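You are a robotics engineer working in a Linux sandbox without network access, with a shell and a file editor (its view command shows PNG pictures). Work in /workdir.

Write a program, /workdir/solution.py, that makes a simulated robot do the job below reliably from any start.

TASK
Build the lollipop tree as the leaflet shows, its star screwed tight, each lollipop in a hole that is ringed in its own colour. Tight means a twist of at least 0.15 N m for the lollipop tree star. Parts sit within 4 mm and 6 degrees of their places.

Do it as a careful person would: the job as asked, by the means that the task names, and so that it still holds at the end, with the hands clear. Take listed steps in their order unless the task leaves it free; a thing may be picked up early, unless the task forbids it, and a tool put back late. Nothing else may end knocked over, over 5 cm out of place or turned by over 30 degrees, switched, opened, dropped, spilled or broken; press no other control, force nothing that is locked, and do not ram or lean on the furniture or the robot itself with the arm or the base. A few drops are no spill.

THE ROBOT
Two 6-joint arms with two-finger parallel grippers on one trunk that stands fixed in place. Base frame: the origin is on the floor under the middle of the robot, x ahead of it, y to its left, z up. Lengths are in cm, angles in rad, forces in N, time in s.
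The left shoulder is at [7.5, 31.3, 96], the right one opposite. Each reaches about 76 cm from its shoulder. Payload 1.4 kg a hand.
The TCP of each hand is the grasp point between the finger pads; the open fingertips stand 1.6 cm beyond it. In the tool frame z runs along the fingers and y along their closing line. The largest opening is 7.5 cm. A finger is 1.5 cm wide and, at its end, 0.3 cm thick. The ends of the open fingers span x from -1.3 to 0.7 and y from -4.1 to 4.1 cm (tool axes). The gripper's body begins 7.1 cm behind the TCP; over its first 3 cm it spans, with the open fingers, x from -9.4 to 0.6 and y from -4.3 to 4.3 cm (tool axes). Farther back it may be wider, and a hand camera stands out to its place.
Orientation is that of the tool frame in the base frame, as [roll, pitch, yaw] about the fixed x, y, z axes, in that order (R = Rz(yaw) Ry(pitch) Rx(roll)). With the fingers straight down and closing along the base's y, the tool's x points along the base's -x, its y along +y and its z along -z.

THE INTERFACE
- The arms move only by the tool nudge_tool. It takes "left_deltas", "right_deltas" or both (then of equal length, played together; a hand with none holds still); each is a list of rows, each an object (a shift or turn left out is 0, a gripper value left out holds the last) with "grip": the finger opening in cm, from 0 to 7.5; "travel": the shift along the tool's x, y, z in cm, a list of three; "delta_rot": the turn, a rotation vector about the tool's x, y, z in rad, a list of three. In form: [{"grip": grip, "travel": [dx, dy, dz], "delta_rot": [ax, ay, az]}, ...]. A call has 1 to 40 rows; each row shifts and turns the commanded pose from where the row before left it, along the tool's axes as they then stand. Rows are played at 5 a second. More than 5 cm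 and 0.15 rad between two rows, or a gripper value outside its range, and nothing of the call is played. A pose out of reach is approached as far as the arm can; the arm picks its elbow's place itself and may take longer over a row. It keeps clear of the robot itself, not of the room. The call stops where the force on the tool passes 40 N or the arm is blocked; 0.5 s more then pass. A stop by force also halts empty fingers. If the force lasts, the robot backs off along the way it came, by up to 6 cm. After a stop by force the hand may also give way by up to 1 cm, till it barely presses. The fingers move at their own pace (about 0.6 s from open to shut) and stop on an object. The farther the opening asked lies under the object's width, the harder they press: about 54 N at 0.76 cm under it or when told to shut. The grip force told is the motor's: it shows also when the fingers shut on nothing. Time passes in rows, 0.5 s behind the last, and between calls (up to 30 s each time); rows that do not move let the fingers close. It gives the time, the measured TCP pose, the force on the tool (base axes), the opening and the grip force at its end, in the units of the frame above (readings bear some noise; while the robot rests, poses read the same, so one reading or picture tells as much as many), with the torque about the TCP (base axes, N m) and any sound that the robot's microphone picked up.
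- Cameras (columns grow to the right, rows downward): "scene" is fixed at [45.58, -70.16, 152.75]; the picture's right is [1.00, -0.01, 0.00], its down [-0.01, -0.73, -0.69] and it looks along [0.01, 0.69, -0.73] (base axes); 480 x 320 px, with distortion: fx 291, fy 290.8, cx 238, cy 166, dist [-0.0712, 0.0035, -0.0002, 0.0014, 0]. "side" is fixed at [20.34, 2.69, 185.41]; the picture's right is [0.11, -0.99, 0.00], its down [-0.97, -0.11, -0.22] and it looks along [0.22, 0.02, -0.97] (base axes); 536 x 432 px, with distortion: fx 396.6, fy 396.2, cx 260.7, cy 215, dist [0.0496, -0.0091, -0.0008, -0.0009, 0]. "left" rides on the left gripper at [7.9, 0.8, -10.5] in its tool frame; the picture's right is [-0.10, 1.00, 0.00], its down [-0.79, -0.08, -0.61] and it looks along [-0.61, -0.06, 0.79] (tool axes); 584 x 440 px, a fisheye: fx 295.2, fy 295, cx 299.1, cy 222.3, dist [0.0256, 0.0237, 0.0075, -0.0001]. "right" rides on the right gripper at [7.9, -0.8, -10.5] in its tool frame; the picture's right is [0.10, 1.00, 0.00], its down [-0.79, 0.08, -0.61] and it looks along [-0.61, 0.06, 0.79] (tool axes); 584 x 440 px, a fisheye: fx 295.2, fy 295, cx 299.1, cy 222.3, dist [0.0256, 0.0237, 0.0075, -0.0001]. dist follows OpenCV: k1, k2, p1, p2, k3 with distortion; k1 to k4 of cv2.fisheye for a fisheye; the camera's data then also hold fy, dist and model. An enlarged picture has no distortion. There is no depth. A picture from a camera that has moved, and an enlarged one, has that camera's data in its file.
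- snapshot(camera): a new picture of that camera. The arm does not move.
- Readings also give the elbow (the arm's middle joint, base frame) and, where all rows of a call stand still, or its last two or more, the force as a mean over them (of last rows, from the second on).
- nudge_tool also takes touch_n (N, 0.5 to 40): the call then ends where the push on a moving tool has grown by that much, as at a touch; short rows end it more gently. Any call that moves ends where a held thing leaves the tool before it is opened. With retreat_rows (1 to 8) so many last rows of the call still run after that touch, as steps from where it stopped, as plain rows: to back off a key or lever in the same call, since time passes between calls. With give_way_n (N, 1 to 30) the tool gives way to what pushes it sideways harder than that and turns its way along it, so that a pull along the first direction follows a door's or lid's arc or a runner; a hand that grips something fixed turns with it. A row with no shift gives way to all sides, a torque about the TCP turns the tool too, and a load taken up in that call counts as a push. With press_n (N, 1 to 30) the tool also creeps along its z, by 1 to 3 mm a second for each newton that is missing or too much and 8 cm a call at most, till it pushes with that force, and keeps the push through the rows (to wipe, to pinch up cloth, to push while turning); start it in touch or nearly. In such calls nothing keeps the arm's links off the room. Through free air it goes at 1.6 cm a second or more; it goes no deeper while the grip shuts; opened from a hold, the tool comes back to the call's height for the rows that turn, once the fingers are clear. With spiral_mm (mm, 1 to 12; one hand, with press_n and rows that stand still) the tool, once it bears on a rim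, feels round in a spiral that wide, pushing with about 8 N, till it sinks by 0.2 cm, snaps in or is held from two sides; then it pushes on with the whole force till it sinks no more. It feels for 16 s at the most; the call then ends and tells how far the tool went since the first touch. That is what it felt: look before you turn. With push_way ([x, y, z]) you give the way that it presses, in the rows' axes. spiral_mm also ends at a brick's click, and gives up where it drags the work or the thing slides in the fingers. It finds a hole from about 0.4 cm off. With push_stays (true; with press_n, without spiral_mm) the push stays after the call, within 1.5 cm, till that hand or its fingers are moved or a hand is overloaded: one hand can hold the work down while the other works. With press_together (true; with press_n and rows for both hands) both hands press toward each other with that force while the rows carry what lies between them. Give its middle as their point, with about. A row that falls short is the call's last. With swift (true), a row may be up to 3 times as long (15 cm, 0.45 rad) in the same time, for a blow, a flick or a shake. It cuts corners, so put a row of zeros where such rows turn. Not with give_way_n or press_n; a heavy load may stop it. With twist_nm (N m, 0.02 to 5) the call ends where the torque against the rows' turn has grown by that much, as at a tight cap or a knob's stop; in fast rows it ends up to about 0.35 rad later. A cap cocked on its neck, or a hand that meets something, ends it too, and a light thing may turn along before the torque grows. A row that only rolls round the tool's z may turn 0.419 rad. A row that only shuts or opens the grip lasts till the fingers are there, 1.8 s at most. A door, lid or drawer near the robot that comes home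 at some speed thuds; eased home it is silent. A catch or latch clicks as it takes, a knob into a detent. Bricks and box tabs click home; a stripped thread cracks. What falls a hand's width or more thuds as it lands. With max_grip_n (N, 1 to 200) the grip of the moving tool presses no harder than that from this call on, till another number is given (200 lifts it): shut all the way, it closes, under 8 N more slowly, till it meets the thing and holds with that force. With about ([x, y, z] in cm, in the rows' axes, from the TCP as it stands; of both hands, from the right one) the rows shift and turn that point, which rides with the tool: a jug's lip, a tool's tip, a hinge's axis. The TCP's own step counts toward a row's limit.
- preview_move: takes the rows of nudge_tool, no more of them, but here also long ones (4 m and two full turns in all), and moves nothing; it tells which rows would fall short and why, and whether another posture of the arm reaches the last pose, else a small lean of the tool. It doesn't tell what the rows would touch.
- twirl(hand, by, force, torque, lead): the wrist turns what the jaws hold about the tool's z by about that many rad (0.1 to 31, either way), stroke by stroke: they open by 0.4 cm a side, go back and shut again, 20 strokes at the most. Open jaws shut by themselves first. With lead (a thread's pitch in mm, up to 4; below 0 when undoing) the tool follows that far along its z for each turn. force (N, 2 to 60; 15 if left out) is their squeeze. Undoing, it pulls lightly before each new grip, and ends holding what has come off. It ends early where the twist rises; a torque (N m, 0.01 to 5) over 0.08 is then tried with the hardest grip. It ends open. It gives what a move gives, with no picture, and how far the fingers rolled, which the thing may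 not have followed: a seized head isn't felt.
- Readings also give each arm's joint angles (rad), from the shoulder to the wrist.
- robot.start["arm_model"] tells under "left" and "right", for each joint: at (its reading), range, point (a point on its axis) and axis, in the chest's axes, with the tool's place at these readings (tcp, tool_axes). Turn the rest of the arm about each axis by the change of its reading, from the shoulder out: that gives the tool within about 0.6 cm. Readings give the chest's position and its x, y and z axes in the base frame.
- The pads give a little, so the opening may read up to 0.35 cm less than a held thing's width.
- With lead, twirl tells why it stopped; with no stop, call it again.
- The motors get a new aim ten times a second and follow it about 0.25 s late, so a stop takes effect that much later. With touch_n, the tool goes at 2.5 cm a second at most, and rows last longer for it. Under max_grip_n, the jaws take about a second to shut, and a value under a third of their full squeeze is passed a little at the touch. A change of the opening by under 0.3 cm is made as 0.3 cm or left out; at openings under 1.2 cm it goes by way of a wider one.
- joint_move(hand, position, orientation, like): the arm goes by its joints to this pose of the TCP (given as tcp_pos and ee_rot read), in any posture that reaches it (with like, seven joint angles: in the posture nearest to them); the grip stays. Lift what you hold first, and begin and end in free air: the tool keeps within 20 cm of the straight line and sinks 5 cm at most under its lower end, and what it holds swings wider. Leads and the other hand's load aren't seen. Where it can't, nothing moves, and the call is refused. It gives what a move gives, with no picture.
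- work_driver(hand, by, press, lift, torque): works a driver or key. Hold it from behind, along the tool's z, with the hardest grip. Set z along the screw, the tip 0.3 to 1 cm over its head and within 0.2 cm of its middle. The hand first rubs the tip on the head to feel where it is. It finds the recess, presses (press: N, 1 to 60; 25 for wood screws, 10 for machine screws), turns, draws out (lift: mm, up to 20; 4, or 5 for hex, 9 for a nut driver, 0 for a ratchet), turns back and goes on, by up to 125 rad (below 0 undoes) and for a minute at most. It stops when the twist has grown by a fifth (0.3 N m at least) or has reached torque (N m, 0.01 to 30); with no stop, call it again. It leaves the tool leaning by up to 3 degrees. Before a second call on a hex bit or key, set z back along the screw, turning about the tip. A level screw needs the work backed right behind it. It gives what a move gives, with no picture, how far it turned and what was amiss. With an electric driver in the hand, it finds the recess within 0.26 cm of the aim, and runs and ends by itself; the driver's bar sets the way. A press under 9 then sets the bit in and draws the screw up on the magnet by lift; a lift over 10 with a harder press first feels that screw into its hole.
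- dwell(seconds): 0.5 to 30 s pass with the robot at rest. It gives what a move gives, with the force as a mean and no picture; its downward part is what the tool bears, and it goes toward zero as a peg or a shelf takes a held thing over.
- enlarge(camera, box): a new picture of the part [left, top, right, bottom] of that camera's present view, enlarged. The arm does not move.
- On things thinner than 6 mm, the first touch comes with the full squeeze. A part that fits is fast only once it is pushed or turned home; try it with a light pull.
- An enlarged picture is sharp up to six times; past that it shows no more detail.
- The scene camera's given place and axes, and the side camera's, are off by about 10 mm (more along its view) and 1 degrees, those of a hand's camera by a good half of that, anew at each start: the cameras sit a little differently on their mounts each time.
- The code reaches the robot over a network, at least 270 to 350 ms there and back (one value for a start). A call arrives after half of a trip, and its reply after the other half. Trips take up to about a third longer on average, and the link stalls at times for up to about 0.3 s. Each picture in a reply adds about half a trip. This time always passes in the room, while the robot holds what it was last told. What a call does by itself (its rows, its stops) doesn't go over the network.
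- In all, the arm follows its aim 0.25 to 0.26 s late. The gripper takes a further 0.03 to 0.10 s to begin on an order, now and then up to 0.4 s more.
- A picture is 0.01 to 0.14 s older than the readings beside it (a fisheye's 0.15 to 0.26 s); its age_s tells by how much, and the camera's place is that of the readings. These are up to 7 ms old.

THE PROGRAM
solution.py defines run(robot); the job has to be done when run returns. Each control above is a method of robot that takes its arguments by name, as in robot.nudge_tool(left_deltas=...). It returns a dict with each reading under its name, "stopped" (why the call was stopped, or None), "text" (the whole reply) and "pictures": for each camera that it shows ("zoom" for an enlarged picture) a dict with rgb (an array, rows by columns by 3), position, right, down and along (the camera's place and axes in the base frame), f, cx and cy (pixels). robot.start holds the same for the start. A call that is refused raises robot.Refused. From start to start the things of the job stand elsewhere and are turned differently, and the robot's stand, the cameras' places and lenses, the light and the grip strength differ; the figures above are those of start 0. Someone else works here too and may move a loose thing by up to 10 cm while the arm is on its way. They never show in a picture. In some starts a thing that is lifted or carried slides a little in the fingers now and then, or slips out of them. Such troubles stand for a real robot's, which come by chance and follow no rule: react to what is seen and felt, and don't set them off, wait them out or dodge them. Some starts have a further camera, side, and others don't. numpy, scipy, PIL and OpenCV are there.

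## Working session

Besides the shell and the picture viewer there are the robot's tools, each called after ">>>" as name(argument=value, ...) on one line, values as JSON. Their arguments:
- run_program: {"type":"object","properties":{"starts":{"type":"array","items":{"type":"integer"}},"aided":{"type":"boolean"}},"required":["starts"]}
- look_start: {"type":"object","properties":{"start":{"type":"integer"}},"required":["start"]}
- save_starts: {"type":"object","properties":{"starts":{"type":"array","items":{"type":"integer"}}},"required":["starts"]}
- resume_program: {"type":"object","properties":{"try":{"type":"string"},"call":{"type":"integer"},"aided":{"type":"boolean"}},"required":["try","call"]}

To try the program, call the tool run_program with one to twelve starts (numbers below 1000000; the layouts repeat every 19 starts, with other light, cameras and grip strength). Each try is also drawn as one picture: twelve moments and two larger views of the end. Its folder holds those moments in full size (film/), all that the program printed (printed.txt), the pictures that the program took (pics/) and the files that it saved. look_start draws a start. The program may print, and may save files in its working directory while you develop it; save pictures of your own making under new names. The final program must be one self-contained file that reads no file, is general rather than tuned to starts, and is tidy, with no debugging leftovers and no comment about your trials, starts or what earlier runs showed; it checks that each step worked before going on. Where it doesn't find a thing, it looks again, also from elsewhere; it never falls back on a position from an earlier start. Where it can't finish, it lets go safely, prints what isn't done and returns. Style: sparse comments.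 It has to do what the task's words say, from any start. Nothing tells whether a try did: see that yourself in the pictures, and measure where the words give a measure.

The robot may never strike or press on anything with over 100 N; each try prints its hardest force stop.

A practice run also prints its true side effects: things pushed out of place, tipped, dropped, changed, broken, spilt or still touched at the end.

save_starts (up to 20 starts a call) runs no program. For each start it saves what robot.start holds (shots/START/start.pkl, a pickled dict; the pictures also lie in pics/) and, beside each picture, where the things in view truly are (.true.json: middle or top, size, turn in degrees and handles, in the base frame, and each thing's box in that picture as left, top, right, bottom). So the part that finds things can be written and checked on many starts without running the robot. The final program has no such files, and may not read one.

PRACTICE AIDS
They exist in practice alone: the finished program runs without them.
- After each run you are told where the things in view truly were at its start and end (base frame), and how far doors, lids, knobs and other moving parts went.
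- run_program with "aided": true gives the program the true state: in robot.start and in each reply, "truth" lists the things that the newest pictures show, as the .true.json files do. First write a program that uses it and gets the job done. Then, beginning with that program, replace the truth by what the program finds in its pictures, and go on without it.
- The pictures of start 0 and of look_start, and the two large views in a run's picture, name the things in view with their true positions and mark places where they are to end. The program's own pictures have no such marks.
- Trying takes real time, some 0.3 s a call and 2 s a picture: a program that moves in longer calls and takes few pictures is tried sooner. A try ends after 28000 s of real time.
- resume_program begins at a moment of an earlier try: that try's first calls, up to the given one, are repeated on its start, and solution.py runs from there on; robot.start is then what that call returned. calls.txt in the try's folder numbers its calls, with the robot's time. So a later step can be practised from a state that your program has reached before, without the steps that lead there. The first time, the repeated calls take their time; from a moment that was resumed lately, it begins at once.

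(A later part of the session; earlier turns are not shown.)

```bash
cd /workdir; cat dev/p1*.py dev/p3*.py
```

```text
"""Builds the lollipop tree with two arms, guided by the hand cameras. Lengths are in cm."""
import itertools

import cv2
import numpy as np
from scipy import ndimage
from scipy.optimize import least_squares
from scipy.spatial.distance import cdist
from scipy.spatial.transform import Rotation

PI = np.pi
X, Y, Z = np.eye(3)


class Trouble(Exception):
    """A step did not work."""


class Lost(Trouble):
    """A thing is not where it was taken to be."""

    def __init__(self, thing):
        super().__init__(f'the {thing.name} got lost')
        self.thing = thing


class Shifted(Trouble):
    """The tree has moved."""


# ---------------------------------------------------------------- geometry

def norm(v):
    return np.linalg.norm(v, axis=-1)


def unit(v):
    return np.asarray(v, float) / (norm(v)[..., None] + 1e-12)


def pose(p=(0, 0, 0), R=np.eye(3)):
    p = np.asarray(p, float)
    T = np.zeros(np.broadcast_shapes(p.shape[:-1], R.shape[:-2]) + (4, 4))
    T[..., :3, :3], T[..., :3, 3], T[..., 3, 3] = R, p, 1
    return T


def turn(axis, angle=1.0):
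    v = np.asarray(angle, float)[..., None] * axis
    return pose(R=Rotation.from_rotvec(v.reshape(-1, 3)).as_matrix().reshape(v.shape[:-1] + (3, 3)))


def rotvec(T):
    return Rotation.from_matrix(T[..., :3, :3]).as_rotvec()


def twist(x):
    return pose(x[..., :3]) @ turn(x[..., 3:6])


def inv(T):
    R = np.swapaxes(T[..., :3, :3], -1, -2)
    return pose(-(R @ T[..., :3, 3:])[..., 0], R)


def at(T):
    return T[..., :3, 3]


def axis(T, k=2):
    return T[..., :3, k]


def carry(T, points):
    return np.asarray(points, float) @ np.swapaxes(T[..., :3, :3], -1, -2) + at(T)[..., None, :]


def frame(p, z, x=(0.9, 0.31, 0.17)):
    z = unit(z)
    y = unit(np.cross(z, x))
    return pose(p, np.stack(np.broadcast_arrays(np.cross(y, z), y, z), -1))


def angle(a, b):
    return np.arccos(np.clip(np.sum(unit(a) * unit(b), -1), -1, 1))


def wrap(a, period=2 * PI):
    return (a + period / 2) % period - period / 2


def grid(*values):
    return [g.ravel() for g in np.meshgrid(*values, indexing='ij')]


def circle(n, radius=1.0, z=0.0, start=0.0):
    a = start + np.arange(n) * 2 * PI / n
    return np.c_[radius * np.cos(a), radius * np.sin(a), np.full(n, z)]


def tube(radius, z0, z1, n=32):
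    return np.r_[circle(n, radius, z0), circle(n, radius, z1)]


def brick(xs, ys, zs):
    return np.array(list(itertools.product(xs, ys, zs)), float)


def beads(a, b, r0, r1, n):
    """A row of n spheres (x, y, z, radius) from a to b."""
    return np.linspace([*a, r0], [*b, r1], n)


def spheres(T, local):
    moved = carry(T, local[:, :3])
    return np.concatenate([moved, np.broadcast_to(local[:, 3:], moved.shape[:-1] + (1,))], -1)


def directions(n):
    k = np.arange(n) + 0.5
    z = 1 - 2 * k / n
    return np.c_[np.sqrt(1 - z * z) * np.cos(2.39996 * k), np.sqrt(1 - z * z) * np.sin(2.39996 * k), z]


# ---------------------------------------------------------------- kinematics

UPPER, FORE, WRIST, HAND = 26.4, (24.5, 0, 6.0), 7.4, (4.4, 0, 16.63)
LOW = np.array([-2.0, -1.53, 0.56, -1.535, -1.535, -2.059])
HIGH = np.array([2.0, 2.05, 3.05, 1.535, 1.535, 2.059])
BACKLASH = np.array([0.0019, 0, 0, 0, 0.0007, 0.0003])
FINGER = np.vstack([beads((low + r, r, z), (0.65 - r, r, z), r, r, n) for z, low, r, n in (
    (1.45, -0.75, 0.17, 4), (1.0, -1.15, 0.21, 4), (0.5, -1.55, 0.25, 4), (-0.1, -2.05, 0.31, 4),
    (-0.9, -2.7, 0.46, 4), (-1.9, -3.6, 0.7, 3), (-3.1, -4.9, 0.95, 3), (-4.5, -6.3, 1.25, 3), (-6, -9.3, 1.35, 5))])
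PALM = np.vstack([beads((-8.3, y, -8), (-0.5, y, -8), 1.2, 1.2, n) for y, n in ((-3.2, 5), (-1.1, 2), (1.1, 2), (3.2, 5))]
                 + [beads((-4.4, 0, -10.5), (-4.4, 0, -16.6), 3.7, 3.7, 3), beads((0.5, 0, -11.6), (5.5, 0, -11.6), 1, 1, 3), [[-8.2, 0, -10.2, 1.5]]])


def hand(width):
    """Spheres that fill the gripper at an opening."""
    finger = FINGER + [0, width / 2, 0, 0]
    return np.vstack([finger, finger * [1, -1, 1, 1], PALM])


def links(q):
    """Frames of upper arm, forearm, wrist, wrist yoke and tool, seen from the shoulder."""
    q = np.moveaxis(q, -1, 0)
    upper = turn(Z, q[0]) @ pose(2 * X) @ turn(Y, q[1])
    fore = upper @ pose(UPPER * Z) @ turn(Y, q[2] - PI / 2)
    wrist = fore @ pose(FORE) @ turn(Y, q[3])
    yoke = wrist @ pose(WRIST * X) @ turn(Z, q[4]) @ turn(Y, PI / 2)
    return upper, fore, wrist, yoke, yoke @ turn(Z, q[5]) @ pose(HAND)


def solve(T):
    """Joint angles for tool poses seen from the shoulder; nan out of reach."""
    w = at(T @ pose(-np.array(HAND)))
    q0 = np.arctan2(w[..., 1], w[..., 0])
    Q = turn(Z, -q0) @ T
    z = axis(Q)
    q4, pitch = np.arcsin(np.clip(z[..., 1], -1, 1)), np.arctan2(-z[..., 2], z[..., 0])
    M = inv(turn(Y, pitch) @ turn(Z, q4) @ turn(Y, PI / 2)) @ Q
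    r, h = norm(w[..., :2]) - 2 - WRIST * np.cos(pitch), w[..., 2] + WRIST * np.sin(pitch)
    d = np.hypot(r, h)
    c = (UPPER ** 2 + d ** 2 - np.dot(FORE, FORE)) / (2 * UPPER * d)
    q1 = np.arctan2(r, h) - np.arccos(np.where(np.abs(c) < 1, c, np.nan))
    slope = np.arctan2(UPPER * np.cos(q1) - h, r - UPPER * np.sin(q1)) + np.arctan2(FORE[2], FORE[0])
    return np.stack([q0, q1, slope - q1 + PI / 2, pitch - slope, q4, np.arctan2(M[..., 1, 0], M[..., 0, 0])], -1)


def leeway(q):
    return np.nan_to_num(np.minimum(q - LOW, HIGH - q), nan=-1).min(-1)


# ---------------------------------------------------------------- pictures

def camera_pose(picture):
    R = np.array([picture['right'], picture['down'], picture['along']], float).T
    return pose(picture['position'], Rotation.from_matrix(R).as_matrix())


class View:
    """A hand camera's picture with the joint angles it was taken at."""

    def __init__(self, arm, picture):
        self.arm, self.width, self.rgb = arm, arm.width, picture['rgb']
        self.f = np.array([picture['f'], picture.get('fy', picture['f'])])
        self.c = np.array([picture['cx'], picture['cy']])
        self.k = picture['dist'] if picture.get('model') == 'fisheye' else None
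        self.q = arm.read_joints(camera_pose(picture) @ inv(arm.mount), arm.motors) + arm.slack
        self.cache, self.others = {}, np.zeros((0, 4))
        self.place()

    def place(self):
        self.tool = self.arm.fk(self.q)
        self.T = self.tool @ self.arm.eye

    def bend(self, t):
        return t * np.polyval([*self.k[::-1], 1], t * t)

    def pixel(self, c):
        if self.k is None:
            return c[..., :2] / np.maximum(c[..., 2:], 1e-3) * self.f + self.c
        r = norm(c[..., :2]) + 1e-9
        return c[..., :2] * (self.bend(np.arctan2(r, c[..., 2])) / r)[..., None] * self.f + self.c

    def project(self, points):
        return self.pixel((np.asarray(points, float) - at(self.T)) @ self.T[:3, :3])

    def sight(self, px):
        xy = (np.asarray(px, float) - self.c) / self.f
        if self.k is None:
            return unit(np.concatenate([xy, np.ones_like(xy[..., :1])], -1))
        table = np.linspace(0, 1.6, 800)
        t = np.interp(norm(xy), self.bend(table), table)[..., None]
        return np.concatenate([unit(xy) * np.sin(t), np.cos(t)], -1)

    def ray(self, px):
        return self.sight(px) @ self.T[:3, :3].T

    def on_level(self, px, z):
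        d = self.ray(px)
        return at(self.T) + d * ((z - self.T[2, 3]) / np.minimum(d[..., 2:], -1e-3))

    def sample(self, image, px, outside=0.0):
        px = np.asarray(px, np.float32)
        flat = px.reshape(-1, 2)
        padded = np.resize(flat, (len(flat) // 1024 + 1, 1024, 2))
        out = cv2.remap(image, padded, None, cv2.INTER_LINEAR, borderValue=(outside,) * 4)
        return out.reshape((-1,) + image.shape[2:])[:len(flat)].reshape(px.shape[:-1] + image.shape[2:])

    def kept(self, key, make):
        if key not in self.cache:
            self.cache[key] = np.asarray(make(), np.float32)
        return self.cache[key]

    @property
    def smooth(self):
        return self.kept('smooth', lambda: cv2.GaussianBlur(self.rgb.astype(np.float32), (0, 0), 0.7) + 2)

    @property
    def tone(self):
        """Red-blue and green-magenta log chroma and log brightness, relative to the base's white."""
        mix = np.array([[1, 0, -1], [-0.5, 1, -0.5], [1 / 3, 1 / 3, 1 / 3]]).T
        return self.kept('tone', lambda: np.log(self.smooth / self.arm.white) @ mix)


# ---------------------------------------------------------------- arms

EMPTY = 0.1


class Arm:
    def __init__(self, robot, name):
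        self.robot, self.name = robot, name
        start = robot.start
        model = start['arm_model'][name]
        self.shoulder = np.array([*model['point'][0][:2], model['point'][1][2]]) + start['chest position']
        self.side = np.sign(self.shoulder[1])
        self.rest = np.array([0.35 * self.side, -0.45, 1.95, 1.2, 0, 0])
        self.error, self.slack, self.motors = np.zeros(17), np.zeros(6), np.zeros(6)
        self.white = np.full(3, 190.0)
        self.load, self.hold, self.grasp, self.held_width = None, None, None, 0
        self.idle_twist = [0.1]
        self.read(start)
        self.aim = self.motors
        self.mount = inv(self.reading) @ camera_pose(start['pictures'][name])
        self.lens = View(self, start['pictures'][name])

    def read(self, reply):
        self.reading = pose(reply[self.name + '_tcp_pos'], Rotation.from_euler('xyz', reply[self.name + '_ee_rot']).as_matrix())
        told = np.delete(reply[self.name + '_joint angles'], 2) - [0, 0, 0, 0, PI / 2, 0]
        before, self.motors = self.motors, self.read_joints(self.reading, told * [-self.side, 1, 1, 1, self.side, -self.side])
        self.slack = np.clip(self.slack + before - self.motors, -BACKLASH, BACKLASH)
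        self.q = self.motors + self.slack
        self.width = reply[self.name + '_grip_width']
        self.force = np.array(reply[self.name + '_ft_force'])
        self.torque = np.array(reply[self.name + '_torque'])
        self.stopped = reply['stopped']
        if self.load:
            self.load.T = self.T @ inv(self.hold)

    def read_joints(self, T, q):
        """The joint angles near q that suit the finer reading of the tool's pose."""
        for _ in range(2):
            M = inv(pose(self.shoulder) @ links(q + 1e-5 * np.eye(7, 6, -1))[-1]) @ T
            miss = np.c_[at(M), 15 * rotvec(M)]
            J = (miss[0] - miss[1:]) / 1e-5
            q = q + np.linalg.solve(J @ J.T + 4 * np.eye(6), J @ miss[0])
        return q

    @property
    def root(self):
        return pose(self.shoulder) @ twist(np.r_[self.error[12:], 0])

    def links(self, q):
        return self.root @ np.array(links(q + self.error[:6]))

    def fk(self, q):
        return self.links(q)[-1]

    def ik(self, T):
        return solve(inv(self.root) @ T) - self.error[:6]

    @property
    def T(self):
        return self.fk(self.q)

    @property
    def bias(self):
        """The shift from where the tool is to where it is told to be."""
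        return pose(at(self.fk(self.aim)) - at(self.T))

    @property
    def eye(self):
        return self.mount @ twist(self.error[6:12])

    def gripper(self, width):
        return np.vstack([hand(width), [*carry(self.eye, [-1.3 * Z])[0], 2.2]])

    def body(self, q, width=None, load=None):
        """Spheres that fill the arm from the elbow on, and whether the hand keeps clear of the arm itself."""
        upper, fore, wrist, yoke, tool = self.links(q)
        limb = np.concatenate([spheres(fore, beads((0, 0, 2), FORE, 5.5, 4.5, 6)), spheres(wrist, beads((0, 0, 0), (4, 0, 0), 4.5, 4, 2))], -2)
        gripper = spheres(tool, self.gripper(self.width if width is None else width))
        root = spheres(upper, beads((0, 0, -4), UPPER * Z, 7, 5, 6))
        apart = lambda a, b: (norm(a[..., None, :3] - b[..., None, :, :3]) - a[..., None, 3] - b[..., None, :, 3]).min((-1, -2))
        camera, bulk = gripper[..., -1:, :], spheres(tool, np.array([[0, 0, 0, 4], [-4.4, 0, -7, 5.5]]))
        clear = (apart(limb, camera) > 0.6) & (apart(root, np.concatenate([camera, bulk], -2)) > 4)
        clear &= ((at(yoke) - self.shoulder) * axis(turn(Z, q[..., 0]), 0)).sum(-1) > 10
        parts = [limb, spheres(yoke, beads((-5, 0, 0), (-7.5, 0, 0), 4, 4, 2)), gripper]
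        return np.concatenate(parts + ([] if load is None else [spheres(tool, load)]), -2), clear

    def rows(self, start, end, pace):
        """Joint angles and rows that lead the commanded pose straight through joint space."""
        fine = np.linspace(start, end, 25)
        T = links(fine)[-1]
        step = inv(T[:-1]) @ T[1:]
        cost = np.max([norm(at(step)) / 4.5, norm(rotvec(step)) / 0.135, np.abs(np.diff(fine, axis=0)).max(1) / 0.2], 0)
        cost = np.r_[0, np.cumsum(cost + 1e-9)] / pace
        share = np.interp(np.linspace(0, cost[-1], int(cost[-1]) + 2), cost, np.linspace(0, 1, 25))
        q = start + share[:, None] * (end - start)
        T = links(q)[-1]
        return [(a, {'travel': at(s).tolist(), 'delta_rot': rotvec(s).tolist()}) for a, s in zip(q[1:], inv(T[:-1]) @ T[1:])]

    def play(self, path, pace=1.0, width=None, preview=False, **options):
        """Follows a path of joint angles at a pace for each leg; False if the robot stopped on the way."""
        steps = [s for a, b, p in zip([self.aim, *path], path, np.broadcast_to(pace, len(path))) for s in self.rows(a, b, p)]
        if steps and width is not None and not self.load:
            steps[0][1]['grip'] = float(width)
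        for k in range(0, len(steps), 40):
            aims, rows = zip(*steps[k:k + 40])
            order = {self.name + '_deltas': list(rows)}
            if preview and 'every row is in reach' not in (told := self.robot.preview_move(**order)['text']):
                LOG('   preview', told[:300], self.aim, aims[-1])  #D
                return False
            self.read(self.robot.nudge_tool(**order, **options))
            if np.abs(aims[-1] - self.motors).max() > 0.15:
                self.stopped = self.stopped or 'astray'
            self.aim = self.motors if self.stopped else aims[-1]
            LOG('   stop', self.name, self.stopped[:140], at(self.T), self.force, self.width) if self.stopped else 0  #D
            if self.load and self.width < 0.55 * self.held_width:
                self.held_width = self.width
                raise Lost(self.load)
            if self.stopped:
                return False
        return True

    def slide(self, T, speed=4.0, **options):
        """Leads the tool in straight lines to one pose or through several, at a speed in cm/s."""
        path = []
        for start, end in itertools.pairwise([self.fk(self.aim), *np.reshape(T, (-1, 4, 4))]):
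            way, swing = at(end) - at(start), rotvec(end @ inv(start))
            share = np.linspace(0, 1, int(max(norm(way), 15 * norm(swing)) / (0.2 * speed)) + 2)[1:, None]
            path += list(self.ik(pose(at(start) + share * way) @ turn(share * swing) @ pose(R=start[:3, :3])))
        possible = [q for q in path if leeway(q) > -0.02]
        LOG('   cut', len(possible), len(path)) if len(possible) < len(path) else 0  #D
        if len(path) - len(possible) > max(1, 1.5 / (0.2 * speed)):
            raise Trouble(f'the {self.name} arm cannot go straight on')
        return self.play(possible, **options)

    def retreat(self, way):
        """Shifts the hand as far along the way as the arm allows."""
        path = self.ik(pose(np.linspace(0, 1, int(norm(way)) + 2)[1:, None] * way) @ self.fk(self.aim))
        path = list(itertools.takewhile(lambda q: leeway(q) > -0.05, path))
        if path:
            self.play(path)

    def shift_to(self, point):
        self.retreat(point - at(self.fk(self.aim)))

    def back_off(self, distance):
        self.retreat(-distance * axis(self.T))

    def settle(self, T, point, within, tries=6):
        """Corrects the aim till a point of the tool is near its place in pose T; gives the offset between aim and T."""
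        for _ in range(tries):
            off = (carry(T, [point]) - carry(self.T, [point]))[0]
            if norm(off * [1, 1, 0.6]) < within:
                break
            self.slide(pose(0.6 * off * min(1, 0.6 / norm(off))) @ self.fk(self.aim))
        return pose(at(self.fk(self.aim)) - at(T))

    def grip(self, width, force=200):
        self.read(self.robot.nudge_tool(**{self.name + '_deltas': [{'grip': float(width)}]}, max_grip_n=force))
        return self.width

    def snapshot(self):
        return View(self, self.robot.snapshot(camera=self.name)['pictures'][self.name])

    def zoom(self, points, margin=1.0):
        """An enlarged picture that holds the points with a margin around them."""
        c = carry(inv(self.T @ self.eye), np.reshape(points, (-1, 3)))
        px = self.lens.pixel(c)
        size = np.array(self.lens.rgb.shape[1::-1])
        half = np.clip(np.ptp(px, axis=0).max() / 2 + margin * self.lens.f[0] / norm(c).min(), 45, size[1] / 2 - 1)
        middle = np.clip((px.min(0) + px.max(0)) / 2, half, size - half)
        box = np.r_[middle - half, middle + half].astype(int).tolist()
        reply = self.robot.enlarge(camera=self.name, box=box)
        return View(self, reply['pictures']['zoom'])
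```

```bash
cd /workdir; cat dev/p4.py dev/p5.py
```

```text
# ---------------------------------------------------------------- obstacles and paths

FAR = 3.0


class Solid:
    """A box or an upright cylinder with half sizes, grown by pad."""

    def __init__(self, T, half, pad=0.0, cylinder=False):
        self.T, self.half, self.pad, self.cylinder = T, np.array(half, float), pad, cylinder

    def moved(self, T):
        return Solid(T @ self.T, self.half, self.pad, self.cylinder)

    def distance(self, points):
        local = np.abs((points - at(self.T)) @ self.T[:3, :3])
        out = np.stack([norm(local[..., :2]), local[..., 2]], -1) - self.half[1:] if self.cylinder else local - self.half
        return norm(np.maximum(out, 0)) + np.minimum(out.max(-1), 0) - self.pad


def block(low, high):
    return Solid(pose(np.add(low, high) / 2), np.subtract(high, low) / 2)


def drum(radius, z0, z1):
    return Solid(pose((z0 + z1) / 2 * Z), (radius, radius, (z1 - z0) / 2), cylinder=True)


def post(z0, z1):
    return block((-SQUARE / 2, -SQUARE / 2, z0), (SQUARE / 2, SQUARE / 2, z1))


SOLIDS = {
    'lollipop': [Solid(pose(), (0, 0, 0), BALL), drum(STICK, -TIP, 0)],
    'trunk': [drum(1.5, 0, BODY), post(-PEG, SHAFT), drum(0.3, SHAFT, ROD)],
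    'tier': [drum(6, 0, DISC), drum(1.65, 0, HUB)],
    'bead': [drum(1.4, 0, BEAD)],
    'star': [drum(1.4, 0, 1.5), drum(0.9, 1.5, 2.75), drum(1.3, -0.56, 0.56).moved(pose(3.26 * Z) @ turn(X, PI / 2))]
            + [block((-0.2, -0.56, 0), (0.2, 0.56, 2.2)).moved(pose(3.26 * Z) @ turn(Y, k * 2 * PI / 5)) for k in range(5)],
}
FILLING = {
    'lollipop': np.vstack([[0, 0, 0, BALL], beads((0, 0, -1.6), (0, 0, 0.25 - TIP), 0.35, 0.25, 11)]),
    'trunk': np.vstack([beads((0, 0, 1.2), (0, 0, BODY - 1.2), 1.6, 1.6, 6), beads((0, 0, -0.8), (0, 0, SHAFT - 0.8), 0.85, 0.85, 11),
                        beads((0, 0, SHAFT), (0, 0, ROD - 0.3), 0.35, 0.35, 6)]),
    'tier': np.vstack([np.c_[np.r_[circle(24, 5.1, 0.93), circle(12, 3.3, 0.93)], np.full(36, 1.0)], [0, 0, 1.5, 1.65]]),
    'bead': np.c_[tube(0.7, 0.7, BEAD - 0.7, 6), np.full(12, 0.75)],
    'star': np.vstack([np.c_[circle(6, 0.7, 0.75), np.full(6, 0.75)], [[0, 0, 3.26, 1.1]],
                       [[1.7 * np.sin(a), 0, 3.26 + 1.7 * np.cos(a), 0.65] for a in np.arange(5) * 2 * PI / 5]]),
}


def solids_of(thing, T=None):
    return [s.moved(thing.T if T is None else T) for s in SOLIDS[thing.kind]]


def gaps(balls, solids, others=None):
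    """For each sphere, the gap to the nearest solid or other sphere, up to FAR."""
    flat = np.nan_to_num(balls.reshape(-1, 4))
    gap = np.full(len(flat), FAR)
    low, high = (flat[:, :3] - flat[:, 3:] - FAR).T.copy(), (flat[:, :3] + flat[:, 3:] + FAR).T.copy()
    lowest, highest = low.min(1, initial=np.inf), high.max(1, initial=-np.inf)

    def near(a, b):
        if (a > highest).any() or (b < lowest).any():
            return []
        k = np.flatnonzero((low[2] < b[2]) & (low[1] < b[1]) & (high[1] > a[1]))
        return k[(low[0, k] < b[0]) & (high[0, k] > a[0]) & (high[2, k] > a[2])]

    for solid in solids:
        extent = np.abs(solid.T[:3, :3]) @ solid.half + solid.pad
        k = near(at(solid.T) - extent, at(solid.T) + extent)
        if len(k):
            gap[k] = np.minimum(gap[k], solid.distance(flat[k, :3]) - flat[k, 3])
    for group in [] if others is None else np.array_split(others, len(others) // 12 + 1):
        k = near((group[:, :3] - group[:, 3:]).min(0), (group[:, :3] + group[:, 3:]).max(0))
        if len(k):
            gap[k] = np.minimum(gap[k], (cdist(flat[k, :3], group[:, :3]) - group[:, 3]).min(1) - flat[k, 3])
    return gap.reshape(balls.shape[:-1])


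class Room:
    """The two arms among the things and fixtures that are known."""

    def __init__(self, robot):
        self.arms = [Arm(robot, 'left'), Arm(robot, 'right')]
        self.random = np.random.default_rng(0)
        level = self.arms[0].shoulder[2]
        self.stand = [block((-30, -44, level - 16), (17.7, 44, level - 6)), block((-12, -7, level - 6), (6, 7, level + 90))]
        self.fixtures, self.things = [], []

    def other(self, arm):
        return self.arms[arm is self.arms[0]]

    def solids(self, skip=()):
        return self.stand + self.fixtures + [s for t in self.things if not t.holder and t not in skip for s in solids_of(t)]

    def carried(self, arm):
        return spheres(inv(arm.hold), FILLING[arm.load.kind]) if arm.load else None

    def clearance(self, arm, q, width=None, skip=(), load='as held', alone=False):
        """The smallest gap around the arm at joint angles q; negative where they can't be taken."""
        q = np.asarray(q)
        gap = np.full(q.shape[:-1], -9.0)
        valid = leeway(q) > 0
        body, clear = arm.body(q[valid].reshape(-1, 6), width, self.carried(arm) if isinstance(load, str) else load)
        other = self.other(arm)
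        others = None if alone else other.body(other.q, load=None if other.load in skip else self.carried(other))[0]
        gap[valid] = np.where(clear, gaps(body, self.solids(skip), others).min(-1), -1)
        return gap

    def route(self, arm, goal, width=None, direct=True, margin=1.5):
        """Joint angles that lead to the goal with room to spare, or None."""
        width = arm.width if arm.load else max(arm.width, width or 0)
        ends = np.array([arm.q, goal])
        tight = self.clearance(arm, ends, width) - 0.15
        marks = lambda q: carry(arm.fk(q), [[0, 0, 1], [9, 0, -11], [-9, 0, -7]])

        def free(a, b):
            a, b = np.broadcast_arrays(np.atleast_2d(a), np.atleast_2d(b))
            good = np.ones(len(a), bool)
            count = int(np.abs(b - a).max() / 0.035) + 3
            for offset in range(3):
                if good.any():
                    q = a[good] + (b - a)[good] * np.linspace(0, 1, count)[offset::3, None, None]
                    away = norm(marks(q)[..., None, :, :] - marks(ends)).max(-1)
                    good[good] = (self.clearance(arm, q, width) > np.minimum((tight + 0.15 * away).min(-1), margin)).all(0)
            return good

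        if direct and free(*ends)[0]:
            return [goal]
        length = lambda a, b: np.abs(b - a).max(-1) + 0.3 * norm(b - a)
        trees = [[(0.0, [q])] for q in ends]
        for scatter in (0.2, 0.4, 0.8, 0.3, 0.6, 1.0):
            via = ends[0] + self.random.random((150, 1)) * (goal - ends[0]) + self.random.normal(0, scatter, (150, 6)) * [0.6, 0.6, 0.6, 1, 1, 1.5]
            raised = [arm.ik(pose([dx, 0, dz]) @ arm.fk(q)) for q in ends for dx in (0, -6) for dz in (4, 9, 15)]
            via = np.vstack([via, *raised, arm.rest]) if direct and scatter == 0.2 else via
            via = via[(self.clearance(arm, via, width) > margin) & (leeway(via) > 0.03)]
            via = via[np.argsort(length(ends[0], via) + length(via, goal))][:50]
            for batch in np.array_split(via, len(via) // 10 + 1) if len(via) else []:
                grown = []
                for tree in trees:
                    tips, far = np.array([path[-1] for _, path in tree]), np.array([far for far, _ in tree])
                    onward = length(tips[:, None], batch)
                    nearest = np.argmin(onward + 0.6 * far[:, None], 0)
                    grown.append({k: (far[n] + onward[n, k], tree[n][1] + [batch[k]])
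                                  for k, (n, good) in enumerate(zip(nearest, free(tips[nearest], batch))) if good})
                    tree += grown[-1].values()
                for k in sorted(set(grown[0]) & set(grown[1]), key=lambda k: grown[0][k][0] + grown[1][k][0]):
                    return grown[0][k][1][1:] + grown[1][k][1][-2::-1]
        return None

    def go(self, arm, goal, width=None):
        if not self.reach(arm, goal, width):
            raise Trouble(f'the {arm.name} arm finds no way')

    def reach(self, arm, goal, width=None, polite=True):
        """Takes the arm to joint angles, if need be after the other arm has withdrawn; False if it doesn't get there."""
        direct = True
        for attempt in range(4 * (leeway(goal) > 0)):
            path = self.route(arm, goal, width, direct)
            if path is None and attempt == 0 and polite:
                self.park(self.other(arm))
                continue
            if path is None:
                LOG('   no route', arm.name, arm.q, goal, self.clearance(arm, [arm.q, goal]))  #D
                break
            ease = path[-1] + ([arm.q, *path][-2] - path[-1]) * min(0.5, 0.05 / (np.abs([arm.q, *path][-2] - path[-1]).max() + 1e-6))
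            if arm.play([*path[:-1], ease, path[-1]], [1.0] * len(path) + [0.35], width, preview=True):
                off = norm(at(arm.T) - at(arm.fk(arm.aim)))
                LOG('   go', arm.name, len(path), at(arm.T), 'off', off) if off > 0.7 else 0  #D
                arm.aim = arm.aim + (arm.motors - arm.aim) * (1 if off > 1.2 else 0.2)
                if off < 2.5:
                    return True
            direct = False
        return False

    def park(self, arm):
        if np.abs(arm.q - arm.rest).max() > 0.1:
            self.reach(arm, arm.rest, polite=False)

    def lookouts(self, arm, targets, near, far, count=1500, width=7.5):
        """Joint angles from which the arm's camera looks down at one of the targets."""
        rays = unit(np.c_[self.random.uniform(-0.7, 1.3, count), self.random.uniform(-1.2, 1.2, count), -np.ones(count)])
        eyes = np.atleast_2d(targets)[np.arange(count) % len(np.atleast_2d(targets))] - rays * self.random.uniform(near, far, (count, 1))
        q = arm.ik(frame(eyes, rays) @ turn(Z, self.random.uniform(-PI, PI, count)) @ turn(X, -0.33) @ inv(arm.eye))
        q = q[leeway(q) > 0.06]
        return q[self.clearance(arm, q, width) > 1.6]

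    def look(self, arm):
        view = arm.snapshot()
        other = self.other(arm)
        view.others = other.body(other.q)[0]
        return view


# ---------------------------------------------------------------- getting to know the table

BASE_HEIGHT, MAT_HEIGHT, RACK_HEIGHT = 2.3, 0.9, 2.3
WANTED = {'trunk': 1, 'tier': 1, 'bead': 1, 'star': 1, 'red': 2, 'orange': 2, 'green': 2, 'blue': 2, 'purple': 2, 'pink': 4}


def base_solid(T):
    return drum(10.5, -BASE_HEIGHT, 0).moved(T)


def top_view(views, points, ayes, noes, screen=None):
    """Where the views show the first colours rather than the second, leaving out what the screening spheres hide."""
    vote = np.array([(name in ayes) - (name in noes) for name in COLOURS + ['']], np.float32)
    total = np.zeros(points.shape[:-1], np.float32)
    for view in views:
        image = vote[colours(view).astype(int)] * unhidden(view)
        for ball in [] if screen is None else screen[(screen[:, :3] - at(view.T)) @ axis(view.T) > 5]:
            cv2.circle(image, tuple(view.project(ball[:3]).astype(int).tolist()), int(view.f[0] * (ball[3] + 0.25) / norm(ball[:3] - at(view.T))), 0, -1)
        near = points[..., 2] - view.T[2, 3] < -0.5 * norm(points - at(view.T))
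        total[near] += view.sample(image, view.project(points[near])) * (-unit(points[near] - at(view.T))[:, 2] - 0.5)
    return ndimage.uniform_filter(total, 3) > 0.15


def level_grid(T, xs, ys, step):
    x, y = np.meshgrid(np.arange(*xs, step), np.arange(*ys, step), indexing='ij')
    return carry(T, np.stack([x, y, 0 * x], -1))


def rectangles(mask, points, least):
    """Pose and half sizes of the rectangle that most of each large patch's rim follows, the largest first."""
    labels, _ = ndimage.label(mask)
    step = norm(points[1, 0] - points[0, 0])
    area = step ** 2 * np.bincount(labels.ravel())[1:]
    for k in np.argsort(-area)[:(area >= least).sum()]:
        patch = ndimage.binary_fill_holes(labels == k + 1)
        rim = points[patch & ~ndimage.binary_erosion(patch)]
        middle = np.median(points[patch], axis=0)
        half = [step * np.percentile(n[n > 0], 60) / 2 for n in (patch.sum(0), patch.sum(1))]
        place = lambda x: pose(middle + [*x[:2], 0]) @ turn(Z, x[2] / 20)
        x = np.r_[0, 0, 0, half]
        for scale in (1.5, 0.25):
            x = least_squares(lambda x: np.r_[(np.abs(carry(inv(place(x)), rim))[:, :2] - x[3:]).max(1), 0.03 * x[:3]], x, loss='cauchy', f_scale=scale).x
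        yield place(x), x[3:] + step / 2


class Table(Room):
    """Finds the base, the fixtures around it and the loose parts."""
    census, base = None, pose()

    def solids(self, skip=()):
        return super().solids(skip) + [base_solid(self.base)]

    def survey(self):
        self.views = []
        level = self.arms[0].shoulder[2]
        self.fixtures = [block((18, -90, 0), (120, 90, level - 3.5))]
        for arm in self.arms:
            self.go(arm, arm.rest, 7.5)
        self.base = self.search_base(level - 19)
        self.keep_high(15.5)
        for arm in self.arms:
            self.circle_base(arm, 9)
            self.park(arm)
        self.base, rings, self.ring_colours = ring_sights(self.views)
        self.base = calibrate(self.arms, self.base, rings)
        self.keep_high(13.5)
        for arm in self.arms:
            self.cover(arm, level_grid(self.base @ pose([0, 31 * arm.side, 0]), (-17, 17), (-15, 16), 3).reshape(-1, 3), 8, self.views)
            self.park(arm)
        SAVE('survey', (self, getattr(self.arms[0].robot, 'start').get('truth')))  #D
        self.take_stock(rings)

    def keep_high(self, height):
        x, _, z = at(self.base)
        self.fixtures = [block((18, -90, 0), (120, 90, z + height)), block((x + 13, -90, 0), (120, 90, 170))]

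    @property
    def floor(self):
        return self.base[2, 3] - BASE_HEIGHT

    def take_stock(self, rings):
        for view in self.views:
            view.place()
        balls = [b for colour in SWEETS for b in [(colour, *b) for b in find_balls(self.views, colour)] if len(b[2]) > 5]
        sights = [(v, k, carry(inv(v.T), [min(round_spots(v, colour), key=lambda p: angle(p - at(v.T), ball - at(v.T)))])[0])
                  for k, (colour, ball, shown) in enumerate(balls) for v in shown]
        self.map_table()
        inset = np.array([(self.mat_size - np.abs(carry(inv(self.mat), [ball])[0, :2])).min() for _, ball, _ in balls])
        levels = np.where(np.abs(inset) > 0.7, BALL - BASE_HEIGHT - MAT_HEIGHT * (inset < 0), 99)
        self.base = calibrate(self.arms, self.base, rings, sights, levels)
        for view in self.views:
            view.place()
        self.map_table()
        for name in WANTED:
            self.things += self.find(name, self.views)[:WANTED[name]]
        self.map_racks()

    def map_table(self):
        """The mat, the table under it, the leaflet that leans behind it and the corner where the shelf stands."""
        points = level_grid(pose([*self.base[:2, 3], self.floor]), (-30, 30), (-60, 60), 0.4)
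        mat = ndimage.binary_opening(top_view(self.views, points, ['mat'], ['table', 'wood', 'white', 'brown']), iterations=2)
        labels = ndimage.label(ndimage.binary_closing(mat, np.ones((3, 7))))[0]
        mat = filled_hull(labels == np.bincount(labels.ravel())[1:].argmax() + 1)
        self.mat, self.mat_size = next(rectangles(mat, points, 0))
        x, y = self.mat_size
        solids = [block((-x, -y, -3), (x, y, 0)), block((-x - 4, -y - 3, -8), (x + 40, y + 50, -MAT_HEIGHT)),
                  block((x + 1.5, -y - 60, -70), (x + 40, -y - 3, 110)), block((x + 24, -y - 60, -70), (x + 40, y + 50, 110))]
        points = level_grid(self.mat @ pose(-MAT_HEIGHT * Z), (x, x + 10), (-y, y), 0.4)
        for T, (depth, width) in rectangles(top_view(self.views, points, ['white'], ['table', 'wood', 'mat']), points, 40):
            solids.append(block((0, -width - 1, -25), (36, width + 1, 0.5)).moved(inv(self.mat) @ T @ pose(-depth * X) @ turn(Y, -1.1)))
        self.fixtures = [s.moved(self.mat) for s in solids]

    def map_racks(self):
        trunk = np.vstack([np.zeros((0, 4))] + [spheres(t.T, FILLING['trunk']) for t in self.things if t.kind == 'trunk'])
        x, y = self.mat_size - 0.7
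        wooden = True
        for height in (0.2, RACK_HEIGHT):
            points = level_grid(self.mat @ pose(height * Z), (-x, x), (-y, y), 0.2)
            wooden &= top_view(self.views, points, ['wood', 'table', 'brown'], ['mat', 'dark', 'steel', 'white', 'yellow'], trunk)
        wooden = ndimage.binary_opening(ndimage.binary_fill_holes(wooden), np.ones((8, 8)))
        for T, half in rectangles(wooden, points, 17):
            self.fixtures.append(block([*-half, -RACK_HEIGHT], [*half, 0]).moved(T))
            LOG('   rack', at(inv(self.base) @ T), rotvec(inv(self.base) @ T)[2], 2 * half) if OFF == '2' else 0  #D

    def find(self, name, views, around=None):
        """The things of this name that the views show, on the whole table or around a point, the surest first."""
        x, y = self.mat_size
        corners = carry(self.mat, brick([-x - 6, x + 16], [-y - 5, y + 18], [-1, 10]))
        low, high = corners.min(0), corners.max(0)
        if around is not None:
            low, high = np.maximum(low, around - [16, 16, 20]), np.minimum(high, around + [16, 16, 20])
        if name in SWEETS:
            balls = sorted(find_balls(views, name), key=lambda b: -len(b[1]))
            return [lollipop_at(views, name, ball, shown, self.stick_ways(ball)) for ball, shown in balls
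                    if (low - [0, 0, 2] < ball).all() and (ball < high).all() and base_solid(self.base).distance(ball) > 0.7]
        if name == 'tier':
            return [t for t in [find_tier(views, self.floor + DISC)] if t]
        if self.census is None or self.census.views is not views:
            self.census = Census(views, low, high)
        return [t for t in [find_trunk(self.census, self.floor) if name == 'trunk' else find_small(self.census, name)] if t]

    def stick_ways(self, ball):
        ways = directions(4000)
        tips = carry(inv(self.mat), ball + TIP * ways)
        overhang = tips[:, 1] < -self.mat_size[1] - 2
        if ball[2] > self.floor + 5:
            return ways[ways[:, 2] < -0.9]
        return ways[((tips[:, 2] > -MAT_HEIGHT) | overhang) & (ways[:, 2] < 0.75)]

    def search_base(self, level):
        for x, y in (45, 0), (45, 12), (45, -12), (56, 0), (34, 0), (45, 25), (45, -25):
            for arm in self.arms:
                q = self.lookouts(arm, [x, y, level], 34, 40)
                if len(q) and self.reach(arm, q[np.argmax(-axis(arm.fk(q) @ arm.eye)[:, 2] - 0.2 * np.abs(q - arm.q).max(1))]):
                    view = self.look(arm)
                    spot = spot_base(view)
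                    if spot:
                        self.views.append(view)
                        return spot[0]
                self.park(arm)
        raise Trouble('the base is not in sight')

    def circle_base(self, arm, count):
        """Takes pictures of the base in postures that differ as much as they can."""
        self.park(self.other(arm))
        q = self.lookouts(arm, at(self.base), 24, 40, 5000)
        rings = carry(inv(arm.fk(q) @ arm.eye), carry(self.base, BASE_HOLES))
        q = q[(arm.lens.sample(unhidden(arm.lens), arm.lens.pixel(rings)) > 0.5).sum(1) >= 9]
        traits, chosen = q * [2, 1, 1, 1, 1, 0.6], [0]
        while len(chosen) < min(count + 4, len(q)):
            chosen.append(np.argmax(norm(traits[:, None] - traits[chosen]).min(1)))
        todo, spare, good = list(q[chosen[:count]]), list(q[chosen[count:]]), 0
        while todo:
            self.reach(arm, todo.pop(np.argmin(np.abs(np.array(todo) - arm.q).max(1))))
            self.views.append(self.look(arm))
            if spot_base(self.views[-1]):
                good += 1
            elif spare:
                todo.append(spare.pop(0))
        if good < 5:
            raise Trouble(f'the {arm.name} camera cannot make out the base')

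    def cover(self, arm, points, count, known, near=20):
        """Adds pictures to the known ones that show the points from new directions."""
        def worth(E):
            c = carry(inv(E), points)
            rays = unit(points - at(E)[..., None, :])
            shown = arm.lens.sample(unhidden(arm.lens), arm.lens.pixel(c)) * (c[..., 2] > 0.55 * norm(c))
            return shown * np.clip((50 - norm(c)) / 20, 0, 1) * np.clip(-2.5 * rays[..., 2] - 1, 0, 1), rays

        q = self.lookouts(arm, self.random.permutation(points), near, 40, 5000)[:400]
        gain, rays = worth(arm.fk(q) @ arm.eye)
        counted = 0
        for _ in range(min(count, len(q))):
            for view in known[counted:]:
                had, ways = worth(view.T)
                gain = gain * (1 - had * (0.4 + 0.6 * np.exp(-(angle(rays, ways) / 0.4) ** 2)))
            counted = len(known)
            best = np.argmax(gain.sum(1) / (4 + np.abs(q - arm.q).max(1)))
            gain[best] = 0
            if self.reach(arm, q[best], 7.5):
                known.append(self.look(arm))
```

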